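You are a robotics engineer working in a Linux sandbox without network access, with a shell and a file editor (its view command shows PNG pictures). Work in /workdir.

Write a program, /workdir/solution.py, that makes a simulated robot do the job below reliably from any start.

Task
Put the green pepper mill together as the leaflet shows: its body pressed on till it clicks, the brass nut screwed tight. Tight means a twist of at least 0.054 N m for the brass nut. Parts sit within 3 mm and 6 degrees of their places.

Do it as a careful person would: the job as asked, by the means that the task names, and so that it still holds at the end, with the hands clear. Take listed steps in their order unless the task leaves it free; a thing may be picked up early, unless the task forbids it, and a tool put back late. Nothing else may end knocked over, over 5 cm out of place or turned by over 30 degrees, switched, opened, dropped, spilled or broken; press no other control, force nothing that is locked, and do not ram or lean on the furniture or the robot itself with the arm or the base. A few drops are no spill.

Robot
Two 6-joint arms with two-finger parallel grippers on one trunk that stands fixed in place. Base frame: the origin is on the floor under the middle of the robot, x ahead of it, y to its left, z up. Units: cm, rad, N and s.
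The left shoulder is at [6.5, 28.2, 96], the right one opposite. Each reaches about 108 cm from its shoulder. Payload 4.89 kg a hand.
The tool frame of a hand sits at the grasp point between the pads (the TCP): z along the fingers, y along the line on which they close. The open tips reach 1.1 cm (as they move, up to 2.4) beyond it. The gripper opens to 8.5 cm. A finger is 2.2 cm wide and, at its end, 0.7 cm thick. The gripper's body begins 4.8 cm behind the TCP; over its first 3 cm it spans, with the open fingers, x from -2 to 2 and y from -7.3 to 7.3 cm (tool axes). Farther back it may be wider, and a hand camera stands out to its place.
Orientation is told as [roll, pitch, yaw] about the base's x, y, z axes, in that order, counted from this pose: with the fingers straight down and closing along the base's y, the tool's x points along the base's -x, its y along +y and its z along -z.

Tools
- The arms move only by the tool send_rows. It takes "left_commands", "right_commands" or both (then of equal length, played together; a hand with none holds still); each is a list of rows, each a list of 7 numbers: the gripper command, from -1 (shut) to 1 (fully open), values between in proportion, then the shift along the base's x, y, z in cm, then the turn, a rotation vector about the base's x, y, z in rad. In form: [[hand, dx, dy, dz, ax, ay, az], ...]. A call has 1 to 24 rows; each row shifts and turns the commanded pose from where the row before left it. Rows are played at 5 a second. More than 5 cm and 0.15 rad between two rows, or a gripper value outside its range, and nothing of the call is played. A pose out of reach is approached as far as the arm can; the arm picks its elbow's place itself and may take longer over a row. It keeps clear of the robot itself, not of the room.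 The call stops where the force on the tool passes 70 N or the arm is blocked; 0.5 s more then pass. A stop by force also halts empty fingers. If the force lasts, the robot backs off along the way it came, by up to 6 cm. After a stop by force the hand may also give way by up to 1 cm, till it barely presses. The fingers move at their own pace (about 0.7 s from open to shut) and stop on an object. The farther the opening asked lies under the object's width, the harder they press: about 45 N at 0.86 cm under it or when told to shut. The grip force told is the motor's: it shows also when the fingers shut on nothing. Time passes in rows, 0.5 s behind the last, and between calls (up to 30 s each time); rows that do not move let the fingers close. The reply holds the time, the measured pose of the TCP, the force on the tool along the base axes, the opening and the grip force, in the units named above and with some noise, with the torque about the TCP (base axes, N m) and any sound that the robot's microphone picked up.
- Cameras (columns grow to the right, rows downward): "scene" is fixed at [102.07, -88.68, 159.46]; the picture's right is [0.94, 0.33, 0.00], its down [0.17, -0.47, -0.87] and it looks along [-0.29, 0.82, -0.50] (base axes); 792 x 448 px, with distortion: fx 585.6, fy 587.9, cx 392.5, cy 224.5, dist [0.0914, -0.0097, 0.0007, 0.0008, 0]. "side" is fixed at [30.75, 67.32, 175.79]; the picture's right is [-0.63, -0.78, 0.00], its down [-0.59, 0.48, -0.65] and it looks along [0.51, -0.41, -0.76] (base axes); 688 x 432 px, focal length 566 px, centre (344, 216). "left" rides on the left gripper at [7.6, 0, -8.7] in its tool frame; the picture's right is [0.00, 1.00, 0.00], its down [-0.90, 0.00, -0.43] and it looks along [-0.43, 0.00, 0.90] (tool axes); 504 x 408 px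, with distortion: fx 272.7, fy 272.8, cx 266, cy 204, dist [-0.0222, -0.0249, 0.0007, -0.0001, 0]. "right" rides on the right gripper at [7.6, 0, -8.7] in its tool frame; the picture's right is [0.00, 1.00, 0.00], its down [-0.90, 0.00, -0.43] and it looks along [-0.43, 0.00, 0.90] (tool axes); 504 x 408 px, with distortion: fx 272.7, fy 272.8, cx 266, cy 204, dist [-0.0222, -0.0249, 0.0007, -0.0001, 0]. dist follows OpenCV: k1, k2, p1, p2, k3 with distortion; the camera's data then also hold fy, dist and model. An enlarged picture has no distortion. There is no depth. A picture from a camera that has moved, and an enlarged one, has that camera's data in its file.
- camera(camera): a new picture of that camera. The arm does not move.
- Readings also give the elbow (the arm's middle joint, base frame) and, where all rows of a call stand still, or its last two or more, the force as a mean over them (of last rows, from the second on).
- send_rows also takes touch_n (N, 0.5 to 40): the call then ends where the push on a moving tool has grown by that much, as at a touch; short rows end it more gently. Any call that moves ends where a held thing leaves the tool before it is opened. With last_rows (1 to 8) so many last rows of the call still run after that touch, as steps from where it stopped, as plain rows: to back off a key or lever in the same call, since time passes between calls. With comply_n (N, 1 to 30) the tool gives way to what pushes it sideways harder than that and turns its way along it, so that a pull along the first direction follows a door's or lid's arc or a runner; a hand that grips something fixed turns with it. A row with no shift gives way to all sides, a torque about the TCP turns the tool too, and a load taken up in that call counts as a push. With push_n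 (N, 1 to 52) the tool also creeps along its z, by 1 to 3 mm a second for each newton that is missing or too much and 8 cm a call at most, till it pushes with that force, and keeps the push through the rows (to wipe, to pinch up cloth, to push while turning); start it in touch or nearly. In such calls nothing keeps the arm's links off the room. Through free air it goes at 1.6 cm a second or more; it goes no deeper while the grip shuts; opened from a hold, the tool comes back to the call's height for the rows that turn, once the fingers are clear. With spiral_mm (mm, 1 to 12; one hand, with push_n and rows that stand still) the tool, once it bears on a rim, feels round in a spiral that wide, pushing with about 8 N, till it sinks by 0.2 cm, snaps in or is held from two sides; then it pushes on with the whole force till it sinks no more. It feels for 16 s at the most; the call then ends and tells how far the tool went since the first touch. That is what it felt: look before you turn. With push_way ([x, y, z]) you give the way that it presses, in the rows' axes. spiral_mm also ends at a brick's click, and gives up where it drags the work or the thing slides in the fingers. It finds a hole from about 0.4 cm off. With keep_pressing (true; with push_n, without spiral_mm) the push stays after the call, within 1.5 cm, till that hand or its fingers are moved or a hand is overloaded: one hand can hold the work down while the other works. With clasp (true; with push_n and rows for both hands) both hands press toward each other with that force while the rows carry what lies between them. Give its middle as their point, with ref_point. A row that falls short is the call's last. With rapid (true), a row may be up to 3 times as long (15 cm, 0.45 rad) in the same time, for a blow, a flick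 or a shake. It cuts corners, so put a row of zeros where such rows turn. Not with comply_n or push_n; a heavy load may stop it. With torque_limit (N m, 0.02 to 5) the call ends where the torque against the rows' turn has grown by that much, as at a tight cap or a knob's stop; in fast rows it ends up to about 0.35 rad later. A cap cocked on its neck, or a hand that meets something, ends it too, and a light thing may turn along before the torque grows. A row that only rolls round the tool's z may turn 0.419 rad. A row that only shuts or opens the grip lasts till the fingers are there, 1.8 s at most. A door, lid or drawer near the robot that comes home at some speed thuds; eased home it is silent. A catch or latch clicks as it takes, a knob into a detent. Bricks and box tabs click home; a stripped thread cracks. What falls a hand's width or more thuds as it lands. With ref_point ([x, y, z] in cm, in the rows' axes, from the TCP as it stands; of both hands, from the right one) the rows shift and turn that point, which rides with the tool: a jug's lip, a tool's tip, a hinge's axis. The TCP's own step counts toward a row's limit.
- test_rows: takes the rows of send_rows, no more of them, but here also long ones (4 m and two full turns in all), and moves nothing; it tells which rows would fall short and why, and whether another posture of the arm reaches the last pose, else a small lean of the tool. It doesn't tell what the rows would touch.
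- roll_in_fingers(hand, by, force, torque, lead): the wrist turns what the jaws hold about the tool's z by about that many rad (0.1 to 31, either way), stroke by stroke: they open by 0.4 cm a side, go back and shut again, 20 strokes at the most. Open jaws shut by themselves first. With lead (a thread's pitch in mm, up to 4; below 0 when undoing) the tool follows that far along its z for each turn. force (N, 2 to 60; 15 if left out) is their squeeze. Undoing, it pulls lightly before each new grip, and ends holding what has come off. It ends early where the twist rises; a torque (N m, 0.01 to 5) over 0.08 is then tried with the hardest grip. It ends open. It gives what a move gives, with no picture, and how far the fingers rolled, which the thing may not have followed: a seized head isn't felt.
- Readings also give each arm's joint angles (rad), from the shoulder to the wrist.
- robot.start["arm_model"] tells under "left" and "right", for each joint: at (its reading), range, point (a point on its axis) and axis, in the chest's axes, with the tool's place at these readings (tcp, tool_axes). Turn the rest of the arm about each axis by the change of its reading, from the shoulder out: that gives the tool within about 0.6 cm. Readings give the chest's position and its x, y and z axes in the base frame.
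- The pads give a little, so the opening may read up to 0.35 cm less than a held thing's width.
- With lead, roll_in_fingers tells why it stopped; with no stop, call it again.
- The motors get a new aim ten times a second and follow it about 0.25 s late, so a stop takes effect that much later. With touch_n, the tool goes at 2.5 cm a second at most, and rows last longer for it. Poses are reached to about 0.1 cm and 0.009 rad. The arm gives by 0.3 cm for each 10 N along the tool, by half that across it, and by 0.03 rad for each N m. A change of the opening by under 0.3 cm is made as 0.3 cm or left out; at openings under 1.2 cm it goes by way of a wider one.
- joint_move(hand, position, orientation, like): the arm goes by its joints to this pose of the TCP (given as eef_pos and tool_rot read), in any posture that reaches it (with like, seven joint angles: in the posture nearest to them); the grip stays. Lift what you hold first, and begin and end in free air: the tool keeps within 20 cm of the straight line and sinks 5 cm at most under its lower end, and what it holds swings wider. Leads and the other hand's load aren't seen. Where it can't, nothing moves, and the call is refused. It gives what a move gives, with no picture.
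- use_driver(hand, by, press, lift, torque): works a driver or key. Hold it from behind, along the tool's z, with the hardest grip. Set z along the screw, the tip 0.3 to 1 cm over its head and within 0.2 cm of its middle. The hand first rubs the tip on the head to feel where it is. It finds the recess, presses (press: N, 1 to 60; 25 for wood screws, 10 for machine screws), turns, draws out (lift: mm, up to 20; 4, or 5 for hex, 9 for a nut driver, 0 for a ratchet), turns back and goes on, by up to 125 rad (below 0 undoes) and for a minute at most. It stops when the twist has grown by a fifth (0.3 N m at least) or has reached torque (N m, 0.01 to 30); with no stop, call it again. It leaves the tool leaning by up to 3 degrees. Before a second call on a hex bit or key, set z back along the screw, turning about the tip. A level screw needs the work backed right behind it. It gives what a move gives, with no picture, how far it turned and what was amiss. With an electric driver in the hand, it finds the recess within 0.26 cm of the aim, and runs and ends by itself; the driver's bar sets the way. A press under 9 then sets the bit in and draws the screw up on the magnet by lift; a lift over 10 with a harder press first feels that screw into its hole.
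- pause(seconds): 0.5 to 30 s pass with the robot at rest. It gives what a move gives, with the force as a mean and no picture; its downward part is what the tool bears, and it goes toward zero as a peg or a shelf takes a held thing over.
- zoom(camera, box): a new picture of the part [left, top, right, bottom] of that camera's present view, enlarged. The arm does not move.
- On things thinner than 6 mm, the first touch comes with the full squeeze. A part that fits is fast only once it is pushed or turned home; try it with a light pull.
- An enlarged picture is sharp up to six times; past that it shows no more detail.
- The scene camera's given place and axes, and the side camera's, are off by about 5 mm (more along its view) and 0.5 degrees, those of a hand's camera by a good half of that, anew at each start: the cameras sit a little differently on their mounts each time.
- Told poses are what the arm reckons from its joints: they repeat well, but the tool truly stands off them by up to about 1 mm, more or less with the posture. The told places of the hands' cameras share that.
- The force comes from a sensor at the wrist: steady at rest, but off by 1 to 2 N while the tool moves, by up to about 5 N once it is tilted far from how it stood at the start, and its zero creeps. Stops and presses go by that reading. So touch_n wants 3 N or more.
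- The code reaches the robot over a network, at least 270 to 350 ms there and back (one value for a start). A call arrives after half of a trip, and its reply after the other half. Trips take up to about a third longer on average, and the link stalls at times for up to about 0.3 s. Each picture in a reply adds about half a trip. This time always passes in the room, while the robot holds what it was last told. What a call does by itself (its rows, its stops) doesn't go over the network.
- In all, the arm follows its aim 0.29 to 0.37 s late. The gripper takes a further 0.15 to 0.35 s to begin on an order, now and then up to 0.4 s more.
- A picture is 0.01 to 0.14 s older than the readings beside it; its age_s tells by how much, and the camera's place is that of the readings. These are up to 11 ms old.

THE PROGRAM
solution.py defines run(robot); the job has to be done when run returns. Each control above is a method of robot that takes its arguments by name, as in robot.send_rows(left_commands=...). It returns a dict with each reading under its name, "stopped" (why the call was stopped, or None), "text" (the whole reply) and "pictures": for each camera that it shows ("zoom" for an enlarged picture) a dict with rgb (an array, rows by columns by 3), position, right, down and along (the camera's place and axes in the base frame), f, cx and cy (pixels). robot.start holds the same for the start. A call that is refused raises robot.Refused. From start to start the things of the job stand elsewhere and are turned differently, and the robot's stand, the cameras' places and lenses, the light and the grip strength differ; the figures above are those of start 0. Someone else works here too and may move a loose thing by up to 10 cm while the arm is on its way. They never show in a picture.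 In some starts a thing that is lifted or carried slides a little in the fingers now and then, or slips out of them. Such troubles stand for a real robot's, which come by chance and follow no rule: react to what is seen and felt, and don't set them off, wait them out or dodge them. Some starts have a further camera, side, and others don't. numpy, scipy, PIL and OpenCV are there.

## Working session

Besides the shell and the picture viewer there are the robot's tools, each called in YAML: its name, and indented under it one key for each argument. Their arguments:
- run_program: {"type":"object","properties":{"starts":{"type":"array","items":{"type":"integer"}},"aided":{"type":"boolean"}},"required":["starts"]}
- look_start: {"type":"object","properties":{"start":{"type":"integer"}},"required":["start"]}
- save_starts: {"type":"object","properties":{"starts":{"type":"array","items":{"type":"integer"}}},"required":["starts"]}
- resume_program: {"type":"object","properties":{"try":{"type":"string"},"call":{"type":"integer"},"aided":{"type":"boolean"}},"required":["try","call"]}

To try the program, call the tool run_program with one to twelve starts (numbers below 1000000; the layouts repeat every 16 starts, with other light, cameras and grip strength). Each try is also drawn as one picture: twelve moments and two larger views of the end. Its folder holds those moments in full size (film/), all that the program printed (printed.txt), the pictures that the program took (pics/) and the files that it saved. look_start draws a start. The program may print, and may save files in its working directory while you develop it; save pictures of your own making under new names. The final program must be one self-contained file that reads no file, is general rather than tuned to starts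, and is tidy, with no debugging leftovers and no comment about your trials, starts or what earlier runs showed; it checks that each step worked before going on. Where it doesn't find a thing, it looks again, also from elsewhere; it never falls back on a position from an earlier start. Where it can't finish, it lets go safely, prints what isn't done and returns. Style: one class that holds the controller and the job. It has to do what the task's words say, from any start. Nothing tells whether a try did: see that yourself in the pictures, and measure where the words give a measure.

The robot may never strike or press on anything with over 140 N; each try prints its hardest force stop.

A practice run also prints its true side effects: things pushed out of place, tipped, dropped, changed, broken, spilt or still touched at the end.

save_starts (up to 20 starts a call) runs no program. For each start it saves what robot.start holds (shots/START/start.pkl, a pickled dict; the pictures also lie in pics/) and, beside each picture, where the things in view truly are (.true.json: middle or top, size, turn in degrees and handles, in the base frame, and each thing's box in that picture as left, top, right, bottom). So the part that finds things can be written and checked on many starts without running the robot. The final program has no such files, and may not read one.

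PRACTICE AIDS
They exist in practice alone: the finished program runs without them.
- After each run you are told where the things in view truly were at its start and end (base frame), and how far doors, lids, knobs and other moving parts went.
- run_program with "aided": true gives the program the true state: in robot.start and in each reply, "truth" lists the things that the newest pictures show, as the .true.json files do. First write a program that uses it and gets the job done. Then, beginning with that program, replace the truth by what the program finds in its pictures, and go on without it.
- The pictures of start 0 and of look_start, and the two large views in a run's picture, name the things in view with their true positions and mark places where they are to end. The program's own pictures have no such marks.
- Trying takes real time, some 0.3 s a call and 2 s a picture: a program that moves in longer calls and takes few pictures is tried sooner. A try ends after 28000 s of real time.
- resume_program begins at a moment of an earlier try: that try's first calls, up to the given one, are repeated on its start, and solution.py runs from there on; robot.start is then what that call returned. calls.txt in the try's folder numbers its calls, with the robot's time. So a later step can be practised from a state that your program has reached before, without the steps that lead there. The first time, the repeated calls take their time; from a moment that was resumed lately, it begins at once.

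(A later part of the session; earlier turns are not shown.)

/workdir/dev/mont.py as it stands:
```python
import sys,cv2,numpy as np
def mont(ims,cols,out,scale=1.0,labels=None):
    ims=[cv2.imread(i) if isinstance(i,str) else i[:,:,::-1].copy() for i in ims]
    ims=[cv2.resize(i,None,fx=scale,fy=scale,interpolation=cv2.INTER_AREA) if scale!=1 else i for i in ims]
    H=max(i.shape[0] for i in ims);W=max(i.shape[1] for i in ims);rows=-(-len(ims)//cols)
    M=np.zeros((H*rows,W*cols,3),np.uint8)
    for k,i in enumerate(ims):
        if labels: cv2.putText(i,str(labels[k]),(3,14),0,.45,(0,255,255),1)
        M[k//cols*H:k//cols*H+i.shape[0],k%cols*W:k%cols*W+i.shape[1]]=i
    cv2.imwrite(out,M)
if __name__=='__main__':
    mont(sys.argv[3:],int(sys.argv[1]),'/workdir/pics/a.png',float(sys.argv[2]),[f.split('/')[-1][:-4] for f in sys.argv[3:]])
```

```bash
cd /workdir; cat src/i_steps*
```

```text
    # ------------------------------------------------------------ handling

    def approach(self, hand, name, tool):
        require(self.slide(hand, tool, 0.5, touch_n=6), f"the hand met something on its way to the {name}")

    def grip(self, hand, name, width, gently=False):
        self.set_opening(hand, width - SQUEEZE if gently else 0.0)
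        excess = self.opening(hand) - width
        require(-0.45 < excess < (0.9 if name == "body" else 0.45) and self.reading[hand + "_grip_force"] > 8,
                f"the fingers didn't get the {name}")

    def pick(self, hand, name, hold):
        """Take a loose part with the tool at hold in the part's frame, and lift it."""
        self.approaches[hand, name].append((self.things[name] @ hold)[:3, 2])
        self.park(OTHER[hand])
        self.set_opening(hand, width_in(name, hold) + SLACK)
        ready, views, gone = hold @ shift(z=-BACK_OFF), [], f"the {name} isn't where it was"
        self.go_to_see(hand, {name: self.things[name]}, self.things[name] @ ready, (18, 24), self.things[name] @ hold)
        require(self.track(hand, name, views, 0.6), gone)
        self.go(hand, self.things[name] @ ready)
        require(self.track(hand, name, views, 0.3), gone)
        self.slide(hand, self.things[name] @ ready)
        self.approach(hand, name, self.things[name] @ hold)
        require(self.track(hand, name, views, 0.1), gone)
        self.slide(hand, self.things[name] @ hold)
        self.grip(hand, name, width_in(name, hold), gently=name in ("spring", "guide", "top", "nut"))
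        held = inverted(self.tool(hand)) @ self.things[name]
        self.held[hand] = name, shift(y=-middle(name, held)[1]) @ held
        self.learn_hold(hand)
        self.lift(hand)

    def lift(self, hand):
        """Raise the held part clear of the counter or of the mill."""
        name, held = self.held[hand]
        pose = self.tool(hand) @ held
        clear = SEAT[name] + rise_at_mill(name) if self.is_on_mill(name, pose) else 4 + RADIUS[name] * (lean(pose) > 45)
        self.slide(hand, shift(z=max(self.level + clear - pose[2, 3], 0)) @ self.tool(hand))

    def lower(self, hand, goal, stages):
        """Lower the held part to a pose, in stages (height, step), until it touches; gives how far above it stopped."""
        def move(height, step):
            return self.slide(hand, shift(z=height) @ goal @ inverted(self.held[hand][1]), step, touch_n=4)

        for count, stage in enumerate(stage for stage in stages if stage[0] < self.height_over(hand, goal) - 0.2):
            if not count or stage == stages[-1]:
                self.check_hold(hand)
                move(self.height_over(hand, goal), 0.2)
            if not move(*stage):
                break
        return self.height_over(hand, goal)

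    def height_over(self, hand, goal):
        return (self.tool(hand) @ self.held[hand][1])[2, 3] - goal[2, 3]

    def feel_for_hole(self, hand, goal):
        """Press the held part lightly down the hole's chamfer, or else feel round for it; gives the height left."""
        for search in ({}, {"spiral_mm": 4 if self.held[hand][0] == "shaft" else 2}):
            if 0.3 < self.height_over(hand, goal) < 1.5:
                self.send(hand, np.zeros((8, 6)), push_n=7, push_way=[0, 0, -1], **search)
        return max(self.height_over(hand, goal), 0.0)

    def release(self, hand):
        """Open the fingers and draw the hand back."""
        name, held = self.held.pop(hand)
        self.things[name] = self.tool(hand) @ held
        self.set_opening(hand, self.opening(hand) + SLACK)
        self.slide(hand, self.tool(hand) @ shift(z=-BACK_OFF))

    def put_down(self, hand, goal):
        """Set the held part on the counter."""
        self.check_hold(hand)
        name, held = self.held[hand]
        risk, above = self.best_placing(hand, name, inverted(held), shift(z=0.7) @ goal, self.things, False)
        require(risk < RISKY, f"the {name} can't be set down there")
        goal = shift(z=-0.7) @ above
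        self.carry(hand, shift(z=4) @ goal)
        short = self.lower(hand, goal, [(1.5, 0.5), (-1.0, 0.12)])
        if name == "shaft" and short > 0 and not is_lying(goal):
            short = self.feel_for_hole(hand, goal)
        require(abs(short) < (0.45 if name == "shaft" else 0.95), f"the {name} didn't come to rest where it should")
        self.release(hand)
        self.things[name] = goal
        require(self.track(hand, name, [], 0.3), f"the {name} didn't stay where it was put")

    def put_on(self, hand):
        """Lower the held part to its seat on the mill."""
        self.check_hold(hand)
        name, held = self.held[hand]
        risk, seat = self.best_placing(hand, name, inverted(held), self.seat(name), self.things, True)
        require(risk < RISKY, f"the {name} can't be put on as it is held")
        yaw, rise = heading(seat), rise_at_mill(name)

        def goal(ahead=0.0, aside=0.0, twist=0.0):
            return self.site() @ turn("z", yaw) @ shift(ahead, aside, SEAT[name]) @ turn("z", twist)

        self.carry(hand, shift(z=rise) @ goal())
        if not self.sees_mill(hand):
            self.locate_mill(hand, self.tool(hand))
            require(name != "shaft" or not self.stands_badly(), "the foot stands badly now")
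            self.carry(hand, shift(z=rise) @ goal())
        stages = [(rise, 0.5), (rise - 2, 0.5), (max(rise - 5, 1.5), 0.15), (1.5, 0.5), (-0.35, 0.12)]
        for offset in TWISTS if name == "top" else NUDGES:
            short, allowed = self.lower(hand, goal(*offset), stages), 1.0 if name == "spring" else 0.3
            if name in ("shaft", "ring", "body", "guide") and short > allowed:
                short, allowed = self.feel_for_hole(hand, goal()), 0.18
            require(short > -0.28, f"there is no seat under the {name}")
            require(short < 3.2, f"the {name} doesn't go onto the shaft")
            if short < allowed:
                return self.release(hand)
            self.slide(hand, shift(z=max(0.5, 1.5 - short)) @ self.tool(hand))
        raise RuntimeError(f"the {name} stays {short:.1f} cm above its seat")

    def is_seated(self, hand, name):
        """Look whether a part that was let go on the mill sits in its place; it counts as built if so."""
        seat = self.site() @ turn("z", heading(self.things[name])) @ shift(z=SEAT[name])
        view = self.look(hand, outline_of({name: seat}))
        pose, support = self.fit_part(name, seat, [view], 0.1, tipping=0.02 if name == "shaft" else 0.06)
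        if support < 0.65 * SURE[name] or lean(pose) > 5 or length(middle(name, pose) - middle(name, seat)) > 0.4:
            return False
        self.built.append(name)
        if name == "shaft":
            self.things["foot"] = seat @ shift(z=-SEAT[name])
        self.things[name] = self.seat(name)
        return True

    # ------------------------------------------------------------- the job

    def place_foot(self):
        """Leave the foot where it stands if the mill can be built there, or else move it to a better site."""
        best = (self.site_risk(self.things["foot"]) - 3, None, None, None)
        for spot in self.free_spots("foot", self.things, 16):
            risk, hand, hold = self.best_way("foot", self.things, shift(*spot), on_mill=False)
            if hand:
                best = min(best, (risk + self.site_risk(shift(*spot)), hand, hold, shift(*spot)), key=first)
        _, hand, hold, site = best
        if hand:
            self.pick(hand, "foot", hold)
            self.put_down(hand, site)
        self.built, self.planned_risk = ["foot"], self.site_risk(self.site())

    def stands_badly(self):
        return self.site_risk(self.site()) > self.planned_risk + 10

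    def make_way(self, name):
        """Move or turn a part, or else a neighbour of it or of the mill, so that it can be brought to its seat.

        Where there is no such move, narrower gaps round the hand are allowed for this step; then the mill gives way.
        """
        def remoteness(part):
            return min(length(middle(part, self.things[part]) - middle(other, self.things[other])) + handicap
                       for other, handicap in ((name, 0), ("foot", 3)))

        neighbours = sorted(without(self.things, "rack", name, *self.built), key=remoteness)[:3]
        choices = [(name, False), (name, True), *((part, False) for part in neighbours)]
        moves = functools.lru_cache(lambda part, lying: self.moves(part, self.things, lying))
        best = (np.inf,)
        for rank, (twice, (part, lying)) in enumerate(itertools.product((False, True), choices)):
            for risk, hand, hold, goal in moves(part, lying) if best[0] > RISKY else ():
                if risk + rank + 6 < best[0]:
                    onward = self.onward_risk(name, {**self.things, part: goal}, twice)
                    if onward < RISKY:
                        best = min(best, (risk + rank + onward, part, hand, hold, goal), key=first)
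        if best[1:]:
            _, part, hand, hold, goal = best
            self.pick(hand, part, hold)
            self.put_down(hand, goal)
        elif self.daring < MOST_DARING:
            self.daring = MOST_DARING
        else:
            self.shift_mill(name)

    def shift_mill(self, name):
        """Carry the mill, as far as it is built, out of the way of a part."""
        handle = "body" if "body" in self.built else "foot"
        _, hand, hold, site = self.best_shift(name, handle)
        require(hand, f"no hand can get at the {name}")
        self.seize(hand, handle, hold)
        start = self.site() @ hold
        if self.slide(hand, shift(z=MILL_LIFT) @ start, 0.4):
            self.slide(hand, shift(z=MILL_LIFT) @ site @ hold, 0.5, touch_n=6)
        travel = shift(*(self.tool(hand) - start)[:2, 3])
        self.slide(hand, shift(z=0.6) @ travel @ start, 0.4, touch_n=4)
        self.slide(hand, shift(z=-0.5) @ travel @ start, 0.12, touch_n=4)
        self.things.update(self.group("foot", travel @ self.things["foot"]))
        self.let_go(hand)
        self.locate_mill(hand, self.tool(hand))

    def seize(self, hand, name, hold):
        """Grip a part of the mill, with the tool at hold over its site."""
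        self.park(OTHER[hand])
        self.set_opening(hand, WIDTH[name] + SLACK + 0.45 * (name == "top"))
        self.locate_mill(hand, self.site() @ hold @ shift(z=-BACK_OFF))
        self.go(hand, self.site() @ hold @ shift(z=-BACK_OFF))
        self.approach(hand, name, self.site() @ hold)
        self.grip(hand, name, WIDTH[name])

    def add(self, name):
        """Bring a part to its seat on the mill."""
        if self.is_on_mill(name, self.things[name]):
            hand = max(SIDE, key=lambda hand: self.tool(hand)[0, 3])
            self.locate_mill(hand, self.tool(hand))
            if self.is_seated(hand, name):
                return
        elif name == "shaft" and self.stands_badly():
            self.place_foot()
        for moves_left in (5, 4, 3, 2, 1, 0):
            _, hand, hold = self.best_way(name, self.things, self.seat(name))
            if hand:
                break
            require(moves_left, f"the {name} can't be brought to the mill")
            self.make_way(name)
        seat = self.best_placing(hand, name, hold, self.seat(name), self.things, True)[1]
        self.park(OTHER[hand])
        self.locate_mill(hand, shift(z=rise_at_mill(name)) @ seat @ hold)
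        require(length((self.seat(name) - seat)[:3, 3]) < 2, "the mill has been moved")
        self.pick(hand, name, hold)
        try:
            self.put_on(hand)
        except RuntimeError as trouble:
            if hand not in self.held or name == "spring":
                raise
            print(f"Trouble: {trouble}.")
            self.lift(hand)
            self.locate_mill(hand, self.tool(hand))
            self.put_on(hand)
        require(self.is_seated(hand, name), f"the {name} doesn't sit right")

    def press_body(self):
        """Press on the body's rim with two fingertips until it clicks."""
        site = self.site()
        _, hand, pose = self.best_press(site, self.things)
        require(hand, "no hand can press the body")
        self.park(OTHER[hand])
        self.set_opening(hand, PRESS_OPENING)
        self.locate_mill(hand, shift(z=PRESS_RISE) @ pose)
        pose = self.site() @ inverted(site) @ pose
        self.go(hand, shift(z=PRESS_RISE) @ pose)
        self.slide(hand, shift(z=0.7) @ pose, 0.5, touch_n=5)
        self.slide(hand, shift(z=-0.5) @ pose, 0.12, touch_n=4)
        on_rim = -0.45 < self.tool(hand)[2, 3] - pose[2, 3] < 0.6
        clicked = on_rim and any(self.push(hand, force) for force in (32, 42))
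        self.slide(hand, shift(z=PRESS_RISE) @ pose)
        require(clicked, "the body didn't click")

    def push(self, hand, force):
        self.send(hand, np.zeros((12, 6)), push_n=force, push_way=[0, 0, -1])
        return "snap" in self.reading["text"]

    def tighten(self):
        """Hold the top with one hand and screw the nut down with the other."""
        site = self.site()
        _, hand, over, hold = self.best_pair(site, self.things)
        require(hand, "the two hands can't both reach the mill")
        over, hold, holder = shift(z=-SEAT["nut"]) @ inverted(site) @ over, inverted(site) @ hold, OTHER[hand]
        self.seize(holder, "top", hold)
        self.set_opening(hand, WIDTH["nut"] + SLACK)
        self.screw_nut(hand, over)
        self.let_go(holder)

    def find_nut(self, hand, over, heights):
        """Measure the nut's place from these heights over it, with the fingers open."""
        views, nut = [], self.things["nut"]
        for height in heights:
            self.slide(hand, shift(*nut[:3, 3] + height * UP) @ over, 0.5, touch_n=5)
            views.append(self.look(hand, outline_of({"nut": nut})))
            nut, _ = fit(turned_shape(("nut", 0.0)), nut, views, (0.2, 0.2, 0.25, 0, 0, 0))
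        self.things["nut"] = nut

    def screw_nut(self, hand, over):
        """Run the nut down, feel that it is tight, and turn the shaft back to the middle of its play in the top."""
        self.go(hand, shift(*self.things["nut"][:3, 3] + NUT_RISE * UP) @ over)
        self.find_nut(hand, over, (NUT_RISE, 0.3))
        self.slide(hand, shift(*self.things["nut"][:3, 3]) @ over)
        rolls = (self.act("roll_in_fingers", hand=hand, by=31.0, force=15, torque=0.08, lead=PITCH) for _ in range(6))
        require(any("twist" in str(roll["stopped"]) for roll in rolls), "the nut turns without getting tight")
        self.grip(hand, "nut", WIDTH["nut"])
        slack = self.twist(hand, 0.0)
        torques = (self.twist(hand, -0.06) - slack for _ in range(12))
        torque = next((torque for torque in torques if torque > 0.1), None)
        require(torque, "the nut doesn't feel tight")
        self.twist(hand, GRIP_GIVE * min(torque, 0.16) + SQUARE_PLAY)
        self.set_opening(hand, WIDTH["nut"] + SLACK)
        before = self.things["nut"][2, 3]
        self.things["nut"] = shift(z=-NUT_TRAVEL) @ self.things["nut"]
        self.find_nut(hand, over, (0.3, NUT_RISE))
        require(self.things["nut"][2, 3] < max(before, self.things["foot"][2, 3] + SEAT["nut"] + 0.1) - NUT_TRAVEL / 2,
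                "the nut hasn't come down")

    def twist(self, hand, angle):
        """Turn the tool about the vertical; gives the torque on it after that."""
        count = 1 + int(abs(angle) / 0.1)
        self.send(hand, [[0, 0, 0, 0, 0, angle / count]] * count + [[0] * 6] * 4)
        return self.reading[hand + "_torque"][2]

    def let_go(self, hand):
        """Open the fingers a little, and draw the hand back."""
        self.set_opening(hand, self.opening(hand) + SLACK)
        self.slide(hand, self.tool(hand) @ shift(z=-BACK_OFF), 1.0)

    def put_away(self, hand):
        """Set the held part down: back where it was, or else on a free spot."""
        self.lift(hand)
        self.check_hold(hand)
        name, held = self.held[hand]
        places = [(5.0 * lying, goal) for lying in (False, True)
                  for goal in self.resting_places(name, self.things, lying)]
        if name in self.things and not self.is_on_mill(name, self.things[name]):
            places.append((0.0, self.things[name]))
        costs = [cost + self.best_placing(hand, name, inverted(held), shift(z=0.7) @ goal, self.things, False)[0]
                 for cost, goal in places]
        for k in np.argsort(costs)[:3]:
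            try:
                return self.put_down(hand, places[k][1])
            except RuntimeError:
                if hand not in self.held:
                    return
                self.lift(hand)
        self.leave(hand)

    def leave(self, hand):
        """Lower the held part right where it is until it rests on something, and let go of it."""
        self.slide(hand, shift(z=self.level - self.tool(hand)[2, 3]) @ self.tool(hand), 0.5, touch_n=4)
        self.release(hand)

    def clear_hands(self):
        """Set down what is held, and take both hands away."""
        for hand in sorted(SIDE, key=lambda hand: -self.tool(hand)[2, 3]):
            if hand in self.held:
                self.put_away(hand)
            elif self.tool(hand)[2, 3] < self.level + SHAFT_TIP + 4:
                self.let_go(hand)
        for hand in SIDE:
            self.park(hand)

    def attempt(self, step, *arguments):
        """Do a step; if it fails, clear the hands, find everything anew and try again."""
        for count in range(ATTEMPTS):
            try:
                if count:
                    self.clear_hands()
                    if step not in (self.map_counter, self.clear_hands):
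                        self.take_stock("right" if count % 2 else "left")
                return step(*arguments)
            except Exception as trouble:
                print(f"Trouble: {trouble}.")
        raise RuntimeError("no attempt is left")

    def assemble(self):
        steps = [("find the parts", self.map_counter), ("place the foot", self.place_foot)]
        for name in ORDER:
            steps.append((f"put on the {name}", self.add, name))
            if name == "body":
                steps.append(("press the body home", self.press_body))
        steps.append(("tighten the nut", self.tighten))
        try:
            while steps:
                self.attempt(*steps[0][1:])
                steps, self.daring = steps[1:], 1.0
        except RuntimeError:
            print("Not done: " + ", ".join(step[0] for step in steps) + ".")
        try:
            self.attempt(self.clear_hands)
        except RuntimeError:
            print("Not done: take the hands away.")


def run(robot):
    MillAssembler(robot).assemble()
```

```bash
cd /workdir; cat src/a_shapes* src/e_find*; cat dev/addon.py; cat dev/d.sh; cat dev/t_why.py; cat dev/common.py
```

```text
# Half-sections of the parts: corners (radius, height, whether the corner shows as a line).
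PROFILE = {
    "foot": [(1.6, 0, 0), (3.1, 0, 1), (3.1, 0.2, 1), (3.1, 1.48, 1), (3.0, 1.6, 1), (2.25, 1.6, 0), (2.25, 2.5, 1),
             (2.14, 2.6, 1), (1.94, 2.6, 1), (1.84, 2.5, 1), (1.84, 1.6, 0), (1.48, 1.6, 1)],
    "shaft": [(0, 0, 0), (0.3, 0, 0), (0.3, 1.1, 0), (1.1, 1.1, 1), (0.72, 2.7, 1), (0.32, 2.7, 0), (0.32, 16.5, 0),
              (0.2, 16.9, 0), (0.2, 17.9, 0), (0.12, 18, 0), (0, 18, 0)],
    "ring": [(1.33, 0, 1), (1.79, 0, 1), (1.8, 1.8, 1), (1.04, 1.8, 1), (0.94, 1.6, 1)],
    "spring": [(0, 0, 0), (0.69, 0, 0), (0.69, 2.4, 0), (0, 2.4, 0)],
    "body": [(2.34, 0, 1), (2.76, 0, 1), (2.86, 0.9, 0), (2.79, 1.8, 0), (2.29, 3.8, 0), (2.08, 5.8, 0), (2.09, 7, 0),
             (2.28, 8.8, 0), (2.59, 10.3, 0), (2.6, 10.9, 0), (2.45, 11.2, 1), (1.56, 11.2, 1), (1.49, 11.06, 1),
             (1.45, 3.0, 0), (2.3, 1.2, 0)],
    "guide": [(0.64, 0, 1), (1.29, 0, 0), (1.45, 0.15, 0), (1.45, 1.2, 0), (1.9, 1.2, 1), (1.9, 1.5, 1), (0.9, 1.5, 0),
              (0.9, 2.4, 1), (0.8, 2.5, 1), (0.47, 2.5, 1)],
    "top": [(0, 0, 0), (2.33, 0, 1), (2.35, 0.14, 1), (1.99, 0.53, 0), (2.51, 1.4, 0), (2.76, 2.43, 0), (2.57, 3.3, 0),
            (1.85, 4.08, 0), (0.9, 4.37, 0), (0, 4.4, 0)],
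    "nut": [(0, 0, 0), (1.07, 0, 1), (1.09, 1.23, 0), (0.8, 1.6, 1), (0, 1.6, 0)],
}

# Edges of the fully open pads, in the tool frame.
PAD_LINES = [[(x0, s * y0, z0), (x1, s * y1, z1)] for s in (-1, 1) for (x0, y0, z0), (x1, y1, z1) in (
    ((-1.1, 4.26, -2.62), (-1.1, 4.26, 0.4)), ((1.1, 4.41, -2.62), (1.1, 4.41, 0.4)),
    ((1.1, 4.92, -2.62), (1.1, 4.92, 0.4)), ((-1.1, 4.28, -2.62), (-1.1, 4.42, -2.62)),
    ((1.1, 4.41, -2.62), (-1.1, 4.41, -2.62)), ((1.0, 4.33, 0.92), (1.0, 4.8, 0.92)))]
HEIGHT = {name: max(corner[1] for corner in profile) for name, profile in PROFILE.items()}
RADIUS = {name: max(corner[0] for corner in profile) for name, profile in PROFILE.items()}

# The leaflet's easel: half its depth and length, its height, and how far behind its middle the top edge lies.
LEAFLET = (9.65, 21.0, 26.5, 5.6)

# Cylinders (radius, bottom, top) that cover each thing.
BANDS = {name: [(RADIUS[name], 0, HEIGHT[name])] for name in PROFILE}
BANDS.update(foot=[(3.1, 0, 1.6), (2.25, 1.6, 2.6)], shaft=[(1.1, 1.1, 2.7), (0.42, 0, 18)], rack=[(4.6, 0, 1.8)],
             body=[(2.86, 0, 3.2), (2.6, 3.2, 11.2)], guide=[(1.9, 0, 1.5), (0.9, 1.5, 2.5)])

# The leaflet's order, and how high above the counter each part comes to rest (the nut: before it is turned).
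SEAT = {"foot": 0.0, "shaft": 0.56, "ring": 1.6, "spring": 3.2, "body": 1.65, "guide": 11.6, "top": 13.1, "nut": 18.0}
ORDER = list(SEAT)[1:]
SHAFT_TIP = SEAT["shaft"] + HEIGHT["shaft"]
SHAFT_IN_RACK = 0.7
FLANGE = 1.35
SQUARE = (0.3, 2.7, 16.5)

# The spring's underside is dark, so its bright patch lies this much higher than it does.
COIL_SHADE = 0.1

# How wide each part is where it is held.
WIDTH = {"foot": 4.5, "shaft": 0.6, "ring": 3.55, "spring": 1.4, "body": 4.25, "guide": 1.8, "top": 5.45, "nut": 2.15}
SLACK, SQUEEZE, BACK_OFF = 1.6, 0.5, 6.0

# Colours as tones (see there) over those of the counter: middle and spread.
COLOUR = {
    "counter": ((0, 0, 0), (0.35, 0.15, 0.1)), "steel": ((0.4, -0.3, -0.15), (0.35, 0.12, 0.08)),
    "white": ((1.0, -0.33, -0.14), (0.3, 0.15, 0.12)), "green": ((0, -1.15, 0.13), (0.6, 0.35, 0.15)),
    "brass": ((0.15, 0.15, 0.88), (0.6, 0.25, 0.3)), "wood": ((0.53, 0.05, 0.26), (0.25, 0.12, 0.1)),
}
COLOUR_OF = {"foot": "steel", "shaft": "steel", "ring": "white", "spring": "steel", "body": "green",
             "guide": "white", "top": "green", "nut": "brass", "rack": "wood"}

# ------------------------------------------------ finding things by colour

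CELL = 0.25
MAP_X, MAP_Y = np.arange(42, 108, CELL), np.arange(-46, 46, CELL)


def likeness(view, colour):
    if colour not in view:
        middle, spread = COLOUR[colour]
        offset = (blur(tones(view), 0.7) - view["counter tones"] - middle) / spread
        view[colour] = np.exp(-0.5 * dot(offset, offset)).astype(np.float32)
    return view[colour]


def brightness(view, least):
    """Near 1 where a picture is brighter than the counter by more than least, else 0."""
    return np.clip(3 * (tones(view)[..., 0] - view["counter tones"][0] - least), 0, 1).astype(np.float32)


def colour_map(views, colour, height):
    """How much each cell of a level plane has this colour, over all views that show it."""
    total, count = 0.0, 0.0
    for view in views:
        values, valid = from_above(view, likeness(view, colour), level_grid(MAP_X, MAP_Y, height))
        total, count = total + values * valid, count + valid
    return (total / np.maximum(count, 1)).astype(np.float32)


def patch_scores(colours, half_length, half_width, yaw=0.0, hole=0.0):
    """How well a patch of the colour with round ends stands out at each cell."""
    x, y = np.mgrid[-36:37, -36:37] * CELL
    along, across = x * np.cos(yaw) + y * np.sin(yaw), y * np.cos(yaw) - x * np.sin(yaw)
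    radius = np.hypot(np.maximum(abs(along) - half_length + half_width, 0), across)
    inside, around = (radius < half_width) & (radius >= hole), abs(radius - half_width - 1.1) < 0.5
    kernel = inside / inside.sum() - 0.9 * around / around.sum()
    return cv2.filter2D(colours, -1, kernel, borderType=cv2.BORDER_CONSTANT)


def best_cells(scores, count, least):
    """(score, x, y, layer) of the highest peaks in a stack of score maps."""
    top = scores.max(0)
    cells = np.argwhere((top == ndimage.maximum_filter(top, 21)) & (top > least))
    peaks = [(top[i, j], MAP_X[i], MAP_Y[j], int(scores[:, i, j].argmax())) for i, j in cells]
    return sorted(peaks, reverse=True)[:count]


def upright_sightings(views, name, level):
    special = {"rack": (3.0, [1.8]), "body": (2.2, [2, 5, 8])}
    radius, heights = special.get(name) or (RADIUS[name], [0.65 * HEIGHT[name]])
    maps = [colour_map(views, COLOUR_OF[name], level + height) for height in heights]
    scores = [patch_scores(colours, radius, radius, hole=1.0 * (name == "ring")) for colours in maps]
    return [(score, x, y, None) for score, x, y, _ in best_cells(np.min(scores, 0)[None], 5, 0.08)]


def sightings(views, name, level):
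    """Likely places of a thing, best first, as (score, x, y, yaw); yaw is None unless it is long and lies."""
    found = upright_sightings(views, "rack" if name == "shaft" else name, level)
    if name not in ("body", "shaft"):
        return found
    half_width, step = (2.4, 12) if name == "body" else (0.4, 3)
    yaws = np.radians(np.arange(0, 180, step))
    colours = colour_map(views, COLOUR_OF[name], level + half_width + 0.3)
    scores = np.array([patch_scores(colours, HEIGHT[name] / 2, half_width, yaw) for yaw in yaws])
    if name == "shaft":
        scores *= 2 * blur(colour_map(views, "counter", level), 12)
    lying = [(score, x, y, yaws[k]) for score, x, y, k in best_cells(scores, 3, 0.1)]
    if name == "shaft":
        return found[:1] + lying + found[1:2]
    return sorted(found[:2] + lying[:2], reverse=True, key=lambda sighting: sighting[0])


def coil_contrast(view, pose, moves, hiders):
    """For each move of the spring, how much brighter a picture is inside its outline than outside, point by point."""
    eye, centre = view["pose"][:3, 3], middle("spring", pose)
    points, tangents = shown_edges(turned_shape(("spring", 0.0)), pose, view, hiders)
    if len(points) < 12:
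        return np.zeros((len(moves), 0))
    if "coils" not in view:
        size = 2 * int(0.2 * view["f"] / length(centre - eye)) + 1
        gap = cv2.getStructuringElement(cv2.MORPH_ELLIPSE, (size, size))
        view["coils"] = cv2.morphologyEx(brightness(view, 0.35), cv2.MORPH_CLOSE, gap)
    outward = unit(np.cross(points - eye, tangents))
    outward *= np.sign(dot(outward, points - centre))[:, None]
    bands = (np.vstack([points + side * way * outward for way in (0.08, 0.2, 0.32)]) for side in (-1, 1))
    inner, outer = (sample(view["coils"], *project(view, mapped(moves, band + COIL_SHADE * UP))[:2]) for band in bands)
    return inner - outer


def fit_coils(pose, views, reach, hiders):
    """(pose, support) of the resting spring, from its bright patch: its coils are too alike to serve as edges."""
    for span in (2 * reach, 0.4 * reach):
        centre, steps = middle("spring", pose), np.linspace(-span, span, 11)
        turns = turn("z", steps[2:-2] / 2 if is_lying(pose) else [0.0]) @ shift(*-centre)
        moves = np.concatenate([shift(*centre + [x, y, 0]) @ turns for x in steps for y in steps])
        contrast = np.hstack([coil_contrast(view, pose, moves, hiders) for view in views])
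        if not contrast.size:
            return pose, np.nan
        pose = moves[contrast.mean(1).argmax()] @ pose
    return pose, contrast.mean(1).max()


def counter_edge(bare):
    """The x at which the counter begins, from the map of its colour."""
    across = np.percentile(bare[:, abs(MAP_Y) < 25], 65, axis=1)
    return float(MAP_X[np.argmax(ndimage.gaussian_filter1d(across, 2, order=1) * (MAP_X < 85))])


def open_counter(bare):
    """How far each cell lies from the counter's edge and from anything larger than a part."""
    small = cv2.getStructuringElement(cv2.MORPH_ELLIPSE, (45, 45))
    free = cv2.morphologyEx((blur(bare, 1.5) > 0.3).astype(np.uint8), cv2.MORPH_CLOSE, small)
    return ndimage.distance_transform_edt(np.pad(free, 1))[1:-1, 1:-1] * CELL


def leaflet_pose(views, level, edge):
    """The pose of the leaflet's easel on the counter, or None."""
    depth, half, height, ridge = LEAFLET
    bright = [brightness(view, 0.55) for view in views]

    def border(grow):
        """Points round the leaning board, so far outside its edges."""
        slope = np.array([ridge + depth, 0, height])
        ups, alongs = np.linspace(-grow, length(slope) + grow, 12), np.linspace(-half - grow, half + grow, 12)
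        return np.array([[-depth, y, 0] + up * unit(slope) for up in ups for y in alongs
                         if up in ups[[0, -1]] or y in alongs[[0, -1]]])

    def card(poses, points):
        least = np.full((len(poses), len(points)), 2.0)
        for view, image in zip(views, bright):
            values, valid = from_above(view, image, mapped(poses, points))
            least = np.where(valid, np.minimum(least, values), least)
        return np.where(least < 2, least - 0.3, 0).mean(1)

    best = np.array([edge + depth + 5, 0.0, 0.0])
    for margin, spans, counts in ((1.5, (5, 60, 0), (6, 61, 1)), (0.6, (2.4, 2.4, 0.14), (13, 13, 11))):
        trials = best + list(itertools.product(*(np.linspace(-s, s, n) for s, n in zip(spans, counts))))
        poses = turn("z", trials[:, 2])
        poses[:, :3, 3] = trials * [1, 1, 0] + level * UP
        scores = card(poses, border(-margin)) - card(poses, border(margin))
        best = trials[scores.argmax()]
    return poses[scores.argmax()] if scores.max() > 0.2 else None


@functools.lru_cache(None)
def rests(name):
    """The poses in which a part can rest, over the point under its middle, the most upright first."""
    outline = np.array([(s * r, z) for r, z, _ in PROFILE[name] for s in (-1, 1)], np.float32)
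    hull = cv2.convexHull(outline)[:, 0].astype(float)
    middle, poses = np.array([0, HEIGHT[name] / 2]), {}
    for start, end in zip(hull, np.roll(hull, -1, 0)):
        way = unit(end - start)
        normal = np.array([way[1], -way[0]])
        if normal[0] > -1e-6 and -0.3 < (middle - start) @ way < length(end - start) + 0.3:
            angle = np.arctan2(abs(normal[0]), -normal[1])
            poses[angle] = shift(z=(start - middle) @ normal) @ turn("y", angle) @ shift(z=-middle[1])
    poses = [poses[angle] for angle in sorted(poses)]
    return {"shaft": list(filter(is_lying, poses)), "spring": poses[:2]}.get(name, poses)

# ---- development add-on
import pickle, time, traceback, sys, base64
OPT={}
#OPT
np.set_printoptions(precision=2, suppress=True, linewidth=200)
TRUE_NAME={'mill foot':'foot','mill shaft':'shaft','grinding ring':'ring','mill spring':'spring','green mill body':'body','shaft guide':'guide','green mill top':'top','brass nut':'nut','shaft rack':'rack'}
LOG=[]; TRUTH={}; FITS=[]
DBG=open('dbg.txt','w')
def P(*a): print(*a,file=DBG,flush=True)
_print=print
def print(*a,**k):
    _print(*a,**k)
    if sys.exc_info()[0] not in (None,RuntimeError): _print(traceback.format_exc()[-900:],file=DBG,flush=True); _print('BUG')
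    if not k: _print(*a,file=DBG,flush=True)
_fit=fit
def fit(shape,pose,views,spread,pivot=None,hiders=()):
    out=_fit(shape,pose,views,spread,pivot,hiders)
    FITS.append(out[1])
    v=views[-1]
    if 'idx' in v:
        pts=shown_edges(shape,out[0],v,hiders)[0]; c,r,_=project(v,pts)
        e=LOG[v['idx']]
        if out[1]>=e.get('support',-1)-.0: e['support']=out[1]; e['edge']=np.c_[c,r].astype(np.float32)
    return out
_fc=fit_coils
def fit_coils(*a):
    out=_fc(*a); FITS.append(out[1]); return out
class Spy:
    def __init__(s,robot): s._r=robot; s.start=robot.start; s.Refused=robot.Refused; s.n=0
    def __getattr__(s,k):
        f=getattr(s._r,k)
        def g(**a):
            r=f(**a); s.n+=1
            tr=r.get('truth')
            if tr:
                for t in (tr['things'] if isinstance(tr,dict) else tr):
                    if t['name'] in TRUE_NAME: TRUTH[TRUE_NAME[t['name']]]=dict(t,n=s.n)
            if k=='roll_in_fingers': P('      rolled',r['text'].split('fingers rolled:')[-1][:24].replace('\n',' '),r[a['hand']+'_eef_pos'])
            if 'heard' in r['text']: P('      heard',r['text'].split('heard')[1][:60].split('\n')[0])
            if r.get('stopped') and 'as much as was asked' not in r['stopped']: P('      stopped',k,r['stopped'][:150])
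            return r
        return g
class Dev(MillAssembler):
    tag=''
    def T(s): return f"[{s.robot.n}|{s.reading['t']:.0f}]"
    def err(s,name,pose=None):
        t=TRUTH.get(name)
        if not t: return ''
        pose=s.things.get(name) if pose is None else pose
        if pose is None: return f"true {t['centre']}"
        return f"err{middle(name,pose)-t['centre']} lean {lean(pose):.0f}/{t.get('tilt')}"+('' if t['n']==s.robot.n else ' (old)')
    def look(s,hand,things=None,margin=.8):
        v=super().look(hand,things,margin); v['idx']=len(LOG)
        LOG.append(dict({k:v[k] for k in ('f','cx','cy','told','pose','tool','opening','counter tones')},jpg=cv2.imencode('.png',v['rgb'])[1],hand=hand,n=s.robot.n,tag=traceback.extract_stack()[-2].name.replace('picture_of_',''),truth=dict(TRUTH),things=dict(s.things),held=dict(s.held),built=list(s.built)))
        return v
    def identify(s,hand,name,views):
        del FITS[:]; n=len(LOG); ok=super().identify(hand,name,views)
        P(s.T(),'identify',name,ok,f'#{n}+{len(LOG)-n}',np.sort(FITS)[::-1][:3],s.err(name)); return ok
    def track(s,hand,name,views,reach):
        del FITS[:]
        try: return super().track(hand,name,views,reach)
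        finally: P('    track',name,f'#{len(LOG)-1}',np.array(FITS),s.err(name))
    def check_hold(s,hand):
        del FITS[:]; b=s.held[hand][1]; r=super().check_hold(hand); n,a=s.held[hand]
        P('    hold',f'#{len(LOG)-1}',np.array(FITS),'SLID' if length(middle(n,a)-middle(n,b))>.06 or length(rotation_between(a,b))>.02 else '',middle(n,a)-middle(n,b),f'{np.degrees(length(rotation_between(a,b))):.1f}',s.err(n,s.tool(hand)@a)); return r
    def pick(s,hand,name,hold):
        t=s.things[name]@hold
        P(s.T(),'pick',name,hand,f'tilt {180-lean(hold):.0f} world {180-lean(t):.0f}',t[:3,3]); super().pick(hand,name,hold); P('    opening',s.reading[hand+'_opening'],s.reading[hand+'_grip_force'])
    def lower(s,hand,goal,careful):
        r=super().lower(hand,goal,careful); P('  ',s.T(),f'lowered, short {r:.2f}',s.reading[hand+'_wrist_force'],goal[:3,3]); return r
    def feel_for_hole(s,hand,goal):
        n=s.robot.n; r=super().feel_for_hole(hand,goal); n==s.robot.n or P('  ',s.T(),f'felt, short {r:.2f}',s.reading[hand+'_wrist_force']); return r
    def twist(s,hand,a):
        r=super().twist(hand,a); P('    twist',a,s.reading[hand+'_torque']); return r
    def find_hold(s,hand):
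        del FITS[:]; b=s.held[hand][1]; r=super().find_hold(hand); n,a=s.held[hand]
        P('    FINDHOLD',f'#{len(LOG)-2}',np.array(FITS),middle(n,a)-middle(n,b),f'{np.degrees(length(rotation_between(a,b))):.1f}',s.err(n,s.tool(hand)@a)); return r
    def find_nut(s,hand,over,h):
        del FITS[:]; super().find_nut(hand,over,h); P('    nut',np.array(FITS),s.things['nut'][:3,3]-s.things['foot'][:3,3],s.err('nut'))
    def place_foot(s):
        super().place_foot(); P('    site',s.things['foot'][:3,3],f'risk {s.planned_risk:.1f} edge {s.edge}')
    def put_on(s,hand):
        name=s.held[hand][0]; drop=OPT.get('drop',{}).pop(name,None)
        if drop:
            spot=s.free_spots(name,s.things,1)[0]; held=s.held[hand][1]; best=None
            for az in AZIMUTHS:
              for az2 in AZIMUTHS[::2]:
                pose=turn('z',az)@turn('y',np.radians(drop[0]))@turn('z',az2); pose=shift(*spot+drop[1]*UP-middle(name,pose))@pose
                t=pose@inverted(held); j=joints_for(SIDE[hand],t[None]); c=s.travel_risk(hand,j)[0]+.003*length((j[0]-joints_for(SIDE[hand],s.tool(hand)))*JOINT_LEVER)
                if best is None or c<best[0]: best=(c,t)
            s.go(hand,best[1]); del s.held[hand]; s.things.pop(name); s.set_opening(hand,WIDTH[name]+2.5); s.act('pause',seconds=2)
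            raise RuntimeError('TEST DROP')
        return super().put_on(hand)
    def locate_mill(s,hand,near):
        super().locate_mill(hand,near); o=OPT.get('offset',{}).get(s.held.get(hand,[0])[0])
        if o is not None: s.things['foot']=shift(*o)@s.things['foot']
    def sees_mill(s,hand):
        for h in (hand,):
            del FITS[:]; r=super().sees_mill(h); P('    SEES','own' if h==hand else 'idle',s.held[hand][0],r,f'#{len(LOG)-1}',np.array(FITS),f'vis {s.visibility(h,s.tool(h),s.mill()):.2f}')
            if r: ok=True
        return 'ok' in locals()
    def follow(s,hand,poses,**k):
        s.path=poses; return super().follow(hand,poses,**k)
    def carry(s,hand,goal):
        n=s.robot.n; s.went=False; a=s.tool(hand); super().carry(hand,goal); P('    carry','FALLBACK' if s.went else '',len(s.path),'rows; from',a[:3,3],'z',s.path[::4,2,3].round()-90)
    def go(s,hand,goal):
        s.went=True; return super().go(hand,goal)
    def act(s,control,**a):
        held=dict(s.held)
        try: return super().act(control,**a)
        except RuntimeError as e:
            if 'slipped' in str(e):
                for h,(n,p) in held.items(): P('    SLIP',n,(s.tool(h)@p)[:3,3],f'lean {lean(s.tool(h)@p):.0f} edge {s.edge}',s.reading[h+'_opening'],s.reading[h+'_grip_force'])
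            raise
    def is_seated(s,hand,name):
        del FITS[:]; r=super().is_seated(hand,name); P('  ',s.T(),'seated',name,r,f'#{len(LOG)-1}',np.array(FITS),s.err(name)); return r
    def attempt(s,step,*a):
        s.steps=getattr(s,'steps',0)+1
        if s.steps<=OPT.get('skip',0): return
        if s.steps>OPT.get('last',99): raise KeyboardInterrupt
        P(s.T(),'==',step.__name__,*a); r=super().attempt(step,*a)
        pickle.dump({k:v for k,v in s.__dict__.items() if k not in('robot','reading','imprint')},open(f'state{s.robot.n}.pkl','wb')); return r
def run(robot):
    spy=Spy(robot)
    if 'state' in OPT:
        state,pics=pickle.loads(base64.b64decode(OPT['state'])); spy.start=dict(robot.start,pictures={h:dict(p,rgb=np.zeros((408,504,3))) for h,p in pics.items()})
    job=Dev(spy)
    if 'drops' in OPT: OPT['drop']=OPT['drops'][int(robot.start['pictures']['left']['rgb'].sum())%len(OPT['drops'])]; P('DROPS',OPT['drop'])
    if 'state' in OPT: job.__dict__.update(state); job.steps=0; spy.n=OPT['n']
    if 'onmill' in OPT: job.things[OPT['onmill']]=job.seat(OPT['onmill']); job.clear_hands(); job.take_stock('right')
    try: job.assemble()
    except KeyboardInterrupt: pass
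    except Exception: P(traceback.format_exc()); _print('CRASH')
    finally: pickle.dump(LOG,open('log.pkl','wb'))
#!/bin/bash
# d.sh RUN from_pattern n
grep -v "identify .* True" /workdir/runs/$1/dbg.txt | sed -n "/$2/,\$p" | head -${3:-30} | sed 's/  */ /g; s/\[ /[/g; s/ \]/]/g' | cut -c1-130
exec(open('/workdir/dev/common.py').read())
def state(r,i):
    L=log(r); ns=sorted(int(f.split('state')[1][:-4]) for f in glob.glob(f'runs/{r}/state*.pkl')); J=job_from(r,max(n for n in ns if n<=L[i]['n'])); J.things=dict(L[i]['things']); J.built=L[i]['built']; return J,L
def why(J,name,top=3):
    rows=[]
    for k,hold in enumerate(all_grasps(name)):
        for hand in SIDE:
            r,h=J.best_pickup(hand,name,hold,J.things); rows.append((r,k,hand,h))
    for r,k,hand,h in sorted(rows,key=first)[:top]:
        t=J.things[name]@h; poses=np.array([t,t@shift(z=-3),t@shift(z=-6),shift(z=4)@t]); j=joints_for(SIDE[hand],poses); p,rad=arm_spheres(hand,j,WIDTH[name]+SLACK)
        g={n:round(min((distance(p,s)-rad).min() for s in S),2) for n,S in [('counter',J.counter),('furn',J.furniture)]+[(n,solids_of({n:q})) for n,q in without(J.things,name).items()]}
        print(f'{r:.1f}',k,hand,f'tilt {180-lean(h):.0f} world {180-lean(t):.0f} room {joint_room(j).min():.1f}',{n:float(v) for n,v in g.items() if v<1.2})
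if __name__=='__main__':
  J,L=state('035_start100',-1); print({n:middle(n,p).round(1).tolist() for n,p in J.things.items() if n!='rack'},J.things['spring'][:3,2],J.edge); why(J,'spring')
  J,L=state('035_start110',70); print({n:middle(n,p).round(1).tolist() for n,p in J.things.items() if n!='rack'},J.things['body'][:3,2],J.edge); why(J,'body',6)
  for lying in (0,1): print([(round(m[0],1),m[1],middle('body',m[3])[:2].round(0).tolist()) for m in J.moves('body',J.things,lying)[:4]])
import pickle,sys,time,glob
sys.path.insert(0,'/workdir/dev')
from mont import mont
for f in sorted(glob.glob('/workdir/src/[a-e]_*.py')): exec(compile(open(f).read(),f,'exec'))
np.set_printoptions(precision=2,suppress=True,linewidth=170)
def asview(p,fix=np.eye(4)):
    v=dict(p); T=np.eye(4); T[:3,:]=np.stack([p['right'],p['down'],p['along'],p['position']],-1)
    T[:3,:3]=Rotation.from_matrix(T[:3,:3]).as_matrix()
    v['told']=T; v['pose']=T@fix
    if 'tool' not in v:
        v['hand']=h=p['cam']
        if h in SIDE: P,R,o=p['arm_'+h]; t=np.eye(4); t[:3,:3]=R; t[:3,3]=P; v['tool']=t; v['opening']=o
    if p.get('dist') is not None:
        K=np.array([[p['f'],0,p['cx']-.5],[0,p.get('fy',p['f']),p['cy']-.5],[0,0,1]]); K2=K.copy(); K2[1,1]=p['f']
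        v['rgb']=cv2.undistort(p['rgb'],K,np.array(p['dist']),None,K2)
    return v
def load(r): return [asview(p) for p in pickle.load(open(f'/workdir/runs/{r}/log.pkl','rb'))]
def overlay(v,shape,pose,hiders=(),scale=1,gamma=.75,col=(255,0,0)):
    im=(255*(v['rgb']/255.)**gamma).astype(np.uint8)
    if scale!=1: im=cv2.resize(im,None,fx=scale,fy=scale,interpolation=cv2.INTER_CUBIC)
    P,_=shown_edges(shape,pose,v,hiders); c,r,_=project(v,P)
    for a,b in zip(c,r): cv2.circle(im,(int(((a+.5)*scale-.5)*16),int(((b+.5)*scale-.5)*16)),20,col,-1,cv2.LINE_AA,4)
    return im
NAME={'mill foot':'foot','mill shaft':'shaft','grinding ring':'ring','mill spring':'spring','green mill body':'body','shaft guide':'guide','green mill top':'top','brass nut':'nut','shaft rack':'rack'}
def survey(s):
    cal=pickle.load(open('/workdir/dev/cal.pkl','rb')); l=load(f'016_start{s}')
    for v in l: v['pose']=v['told']@cal[s,v['hand'],'full'][0]
    return [v for v in l if v['tag'].startswith('full')],l[-1]['truth']
def log(r):
    L=pickle.load(open(f'/workdir/runs/{r}/log.pkl','rb'))
    for v in L:
        v['rgb']=cv2.imdecode(v['jpg'],1); v['hiders']=hand_solids(v['tool'],v['opening'])
    return L
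def crop(im,c,r,half,scale=1):
    im=np.pad(im,((half,half),(half,half),(0,0))); c,r=int(np.clip(c,0,im.shape[1]-2*half)),int(np.clip(r,0,im.shape[0]-2*half)); return im[r:r+2*half,c:c+2*half]
def job_from(run,n,tools=None,openings=None):
    g=globals()
    exec(''.join(open(f).read() for f in sorted(glob.glob('/workdir/src/[f-z]_*.py'))),g)
    J=g['MillAssembler'].__new__(g['MillAssembler']); J.__dict__.update(pickle.load(open(f'/workdir/runs/{run}/state{n}.pkl','rb')))
    class R: start=pickle.load(open('/workdir/shots/0/start.pkl','rb'))
    J.approaches={k:[] for k in itertools.product(SIDE,SEAT)}; J.daring=1.0; J.robot=R; J.T=dict(HOME); J.O=dict.fromkeys(SIDE,8.5); J.tool=lambda h:J.T[h]; J.opening=lambda h:J.O[h]
    return J
def surveyed(r):
    L=log(r); V=[]
    for h,a in (('right',0),('left',6)):
        vs=L[a:a+5]; later=[v for v in L[a+6:] if v['hand']==h and v['counter tones'] is not None]
        if later:
            w=later[0]; E=inverted(w['told'])@w['pose']; ct=w['counter tones']
        else:
            E,lev,_=calibrate(vs,90); grid=level_grid(np.arange(68, 88, 0.5), np.arange(-20, 20, 0.5), 90)
            ct=np.median(np.concatenate([x[y] for x,y in (from_above(v,tones(v),grid) for v in vs)]),0)
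        for v in vs: v['pose']=v['told']@E; v['counter tones']=ct
        V+=vs
    return L,V
```

```bash
cd /workdir; ls runs/043_start142 runs/043_start142/film; sed 's/  */ /g; s/\[ /[/g; s/ \]/]/g' runs/043_start142/dbg.txt | cut -c1-150 | sed -n '1,200p' | grep -n -v "track\|hold #" | head -120
```

```text
runs/043_start142:
calls.txt
dbg.txt
film
film.png
log.pkl
pics
printed.txt
solution.py
state107.pkl
state139.pkl
state165.pkl
state266.pkl
state33.pkl
state74.pkl

runs/043_start142/film:
00_0s.png
01_30s.png
02_63s.png
03_85s.png
04_110s.png
05_142s.png
06_178s.png
07_222s.png
08_278s.png
09_335s.png
10_421s.png
11_513s.png
1:[0|0] == map_counter
2:[26|47] identify shaft True #12+1 [0.61 0.61 0.61] err[-0.21 0.01 0.06] lean 0/0
3:[27|47] identify body True #13+1 [0.75 0.75 0.43] err[-0.12 -0.11 -0.1] lean 91/91
4:[28|47] identify top True #14+1 [0.8 0.8 0.36] err[-0.04 -0.06 -0.11] lean 0/0
5:[29|47] identify foot True #15+1 [0.73 0.73 0.4] err[-0.09 -0.03 -0.08] lean 0/0
6:[30|47] identify guide True #16+1 [0.75 0.75 0.51] err[-0.13 0. -0.03] lean 0/0
7:[31|47] identify ring True #17+1 [0.89 0.89 0.48] err[-0.09 -0.11 -0.09] lean 0/0
8:[32|47] identify nut True #18+1 [0.71 0.71 0.64] err[-0.14 -0.05 -0.01] lean 0/0
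9:[33|47] identify spring True #19+1 [1. 1. 0.98] err[-0.15 -0.05 -0.06] lean 0/0
10:[33|47] == place_foot
11:[33|47] pick foot right tilt 20 world 20 [85.6 5.85 94.09]
15: opening 4.41 34.1
17: stopped send_rows stopped in row 18 (right hand): the held thing left the tool; the commanded pose is now the measured one
18: SLIP foot [72.47 -3.81 97.98] lean 0 edge 67.25 0.0 24.6
19:Trouble: the foot slipped out of the fingers.
20:[63|118] identify shaft True #30+1 [0.54 0.53] err[-0.28 0.06 0.15] lean 0/0
21:[64|118] identify body True #31+1 [0.65 0.65] err[-0.09 0.04 -0.06] lean 91/91
22:[65|118] identify top True #32+1 [0.6 0.59] err[-0.06 0.09 0.07] lean 0/0
23:[66|118] identify foot True #33+1 [0.67 0.67 0.41] err[-0.03 0.09 -0.04] lean 0/0
24:[69|124] identify guide True #34+2 [0.62 0.61 0.46] err[-0.24 0.03 0.02] lean 0/0
25:[70|124] identify ring True #36+1 [0.83 0.83] err[-0.13 0.03 -0.05] lean 0/0
26:[71|124] identify nut True #37+1 [0.75 0.75] err[-0.15 0.05 -0.02] lean 0/0
27:[74|131] identify spring True #38+2 [0.76 0.75 0.61] err[-0.13 0. -0.06] lean 0/0
28: site [73.27 -0.61 89.96] risk 20.9 edge 67.25
29:[74|131] == add shaft
32:[78|145] pick shaft right tilt 40 world 40 [85.02 -5.27 98.78]
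36: opening 0.59 32.7
37: FINDHOLD #47 [0.23 0.31 0.23 0.25 0.27 0.23 0.23 0.23 0.27 0.2 0.58 0.58 0.2 0.58 0.59 0.21 0.58 0.59 0.55] [1.56 0.01 1.83] 0.2 err[-0.17 0.07 0.01]
39: carry FALLBACK 11 rows; from [85.15 -5.25 101.85] z [17. 16. 16.]
40: SEES own shaft True #49 [0.77] vis 0.92
43: [103|182] lowered, short 0.83 [-1.3, 1.0, 1.3] [73.28 -0.61 90.5]
44: [104|185] felt, short 0.06 [-1.0, 0.0, 2.5]
45: [107|188] seated shaft True #52 [0.69] err[-0.12 0.09 -0.1] lean 0/0
46:[107|188] == add ring
49:[111|194] pick ring right tilt 42 world 42 [72.64 -10.67 93.43]
53: opening 3.55 33.7
55: carry 20 rows; from [72.74 -10.66 97.42] z [7. 10. 16. 22. 24.]
56: SEES own ring True #60 [0.63] vis 0.36
59: [135|238] lowered, short 0.81 [-0.4, -0.4, 0.3] [73.36 -0.55 91.49]
60: [136|241] felt, short 0.05 [-1.1, 1.0, 6.2]
61: [139|245] seated ring True #63 [0.91] err[-0.04 0.05 -0.11] lean 0/0
62:[139|245] == add spring
65:[143|250] pick spring right tilt 42 world 42 [78.57 -14.51 93.21]
69: opening 1.4 19.1
71: carry 24 rows; from [78.58 -14.44 97.2] z [7. 9. 14. 20. 24. 24.]
72: SEES own spring True #69 [0.61] vis 0.33
75: [162|294] lowered, short 0.09 [-0.1, 0.4, 2.3] [73.34 -0.56 93.15]
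76: [165|297] seated spring True #70 [0.68] err[-0.06 0.04 -0.05] lean 0/0
77:[165|297] == add body
82:[184|353] pick body right tilt 135 world 44 [84.95 16.08 93.33]
86: opening 4.1 33.7
88: heard : thud
89: stopped send_rows stopped in row 11 (right hand): the held thing left the tool; the commanded pose is now the measured one
90: SLIP body [84.19 1.14 107.74] lean 91 edge 67.25 0.0 25.2
91:Trouble: the body slipped out of the fingers.
92:[213|409] identify body True #85+1 [0.69 0.68 0.25] err[-0.07 0.07 -0.04] lean 91/91
93:[214|409] identify top True #86+1 [0.62 0.62] err[-0.08 0.07 0.08] lean 0/0
94:[215|409] identify foot True #87+1 [0.46 0.46] err[-0.1 0.08 -0.02] lean 0/0
95:[216|409] identify guide True #88+1 [0.74 0.74] err[-0.18 -0.01 0.08] lean 0/0
96:[217|409] identify nut True #89+1 [0.69 0.69] err[-0.17 0.04 0.09] lean 0/0
97:Trouble: no hand can get at the body.
98:[229|441] identify body True #95+1 [0.79 0.79] err[-0.05 -0.08 -0.08] lean 91/91
99:[230|441] identify top True #96+1 [0.78 0.77] err[-0.03 -0.03 -0.11] lean 0/0
100:[231|441] identify foot True #97+1 [0.54 0.54] err[0.01 -0.06 -0.09] lean 0/0
101:[232|441] identify guide True #98+1 [0.78 0.78] err[-0.15 -0.06 0.01] lean 0/0
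102:[233|441] identify nut True #99+1 [0.73 0.73] err[-0.21 -0.06 0.14] lean 0/0
103:Trouble: no hand can get at the body.
104:[245|471] identify body True #105+1 [0.68 0.68] err[-0.05 0.09 -0.07] lean 91/91
105:[246|471] identify top True #106+1 [0.61 0.61] err[-0.04 0.13 -0.] lean 0/0
106:[247|471] identify foot True #107+1 [0.45 0.45] err[-0.08 0.11 -0.03] lean 0/0
107:[248|471] identify guide True #108+1 [0.76 0.76] err[-0.16 0.01 0.05] lean 0/0
108:[249|471] identify nut True #109+1 [0.73 0.73] err[-0.22 0. 0.16] lean 0/0
109:Trouble: no hand can get at the body.
110:[261|501] identify body True #115+1 [0.81 0.8] err[-0.08 -0.09 -0.09] lean 91/91
111:[262|501] identify top True #116+1 [0.79 0.79] err[-0.07 -0.04 -0.08] lean 0/0
112:[263|501] identify foot True #117+1 [0.54 0.54] err[-0.03 -0.08 -0.08] lean 0/0
113:[264|501] identify guide True #118+1 [0.78 0.78] err[-0.18 -0.07 0.] lean 0/0
114:[265|501] identify nut True #119+1 [0.75 0.74] err[-0.29 -0.07 0.2] lean 0/0
115:Trouble: no hand can get at the body.
116:Not done: put on the body, press the body home, put on the guide, put on the top, put on the nut, tighten the nut.
117:[265|501] == clear_hands
```

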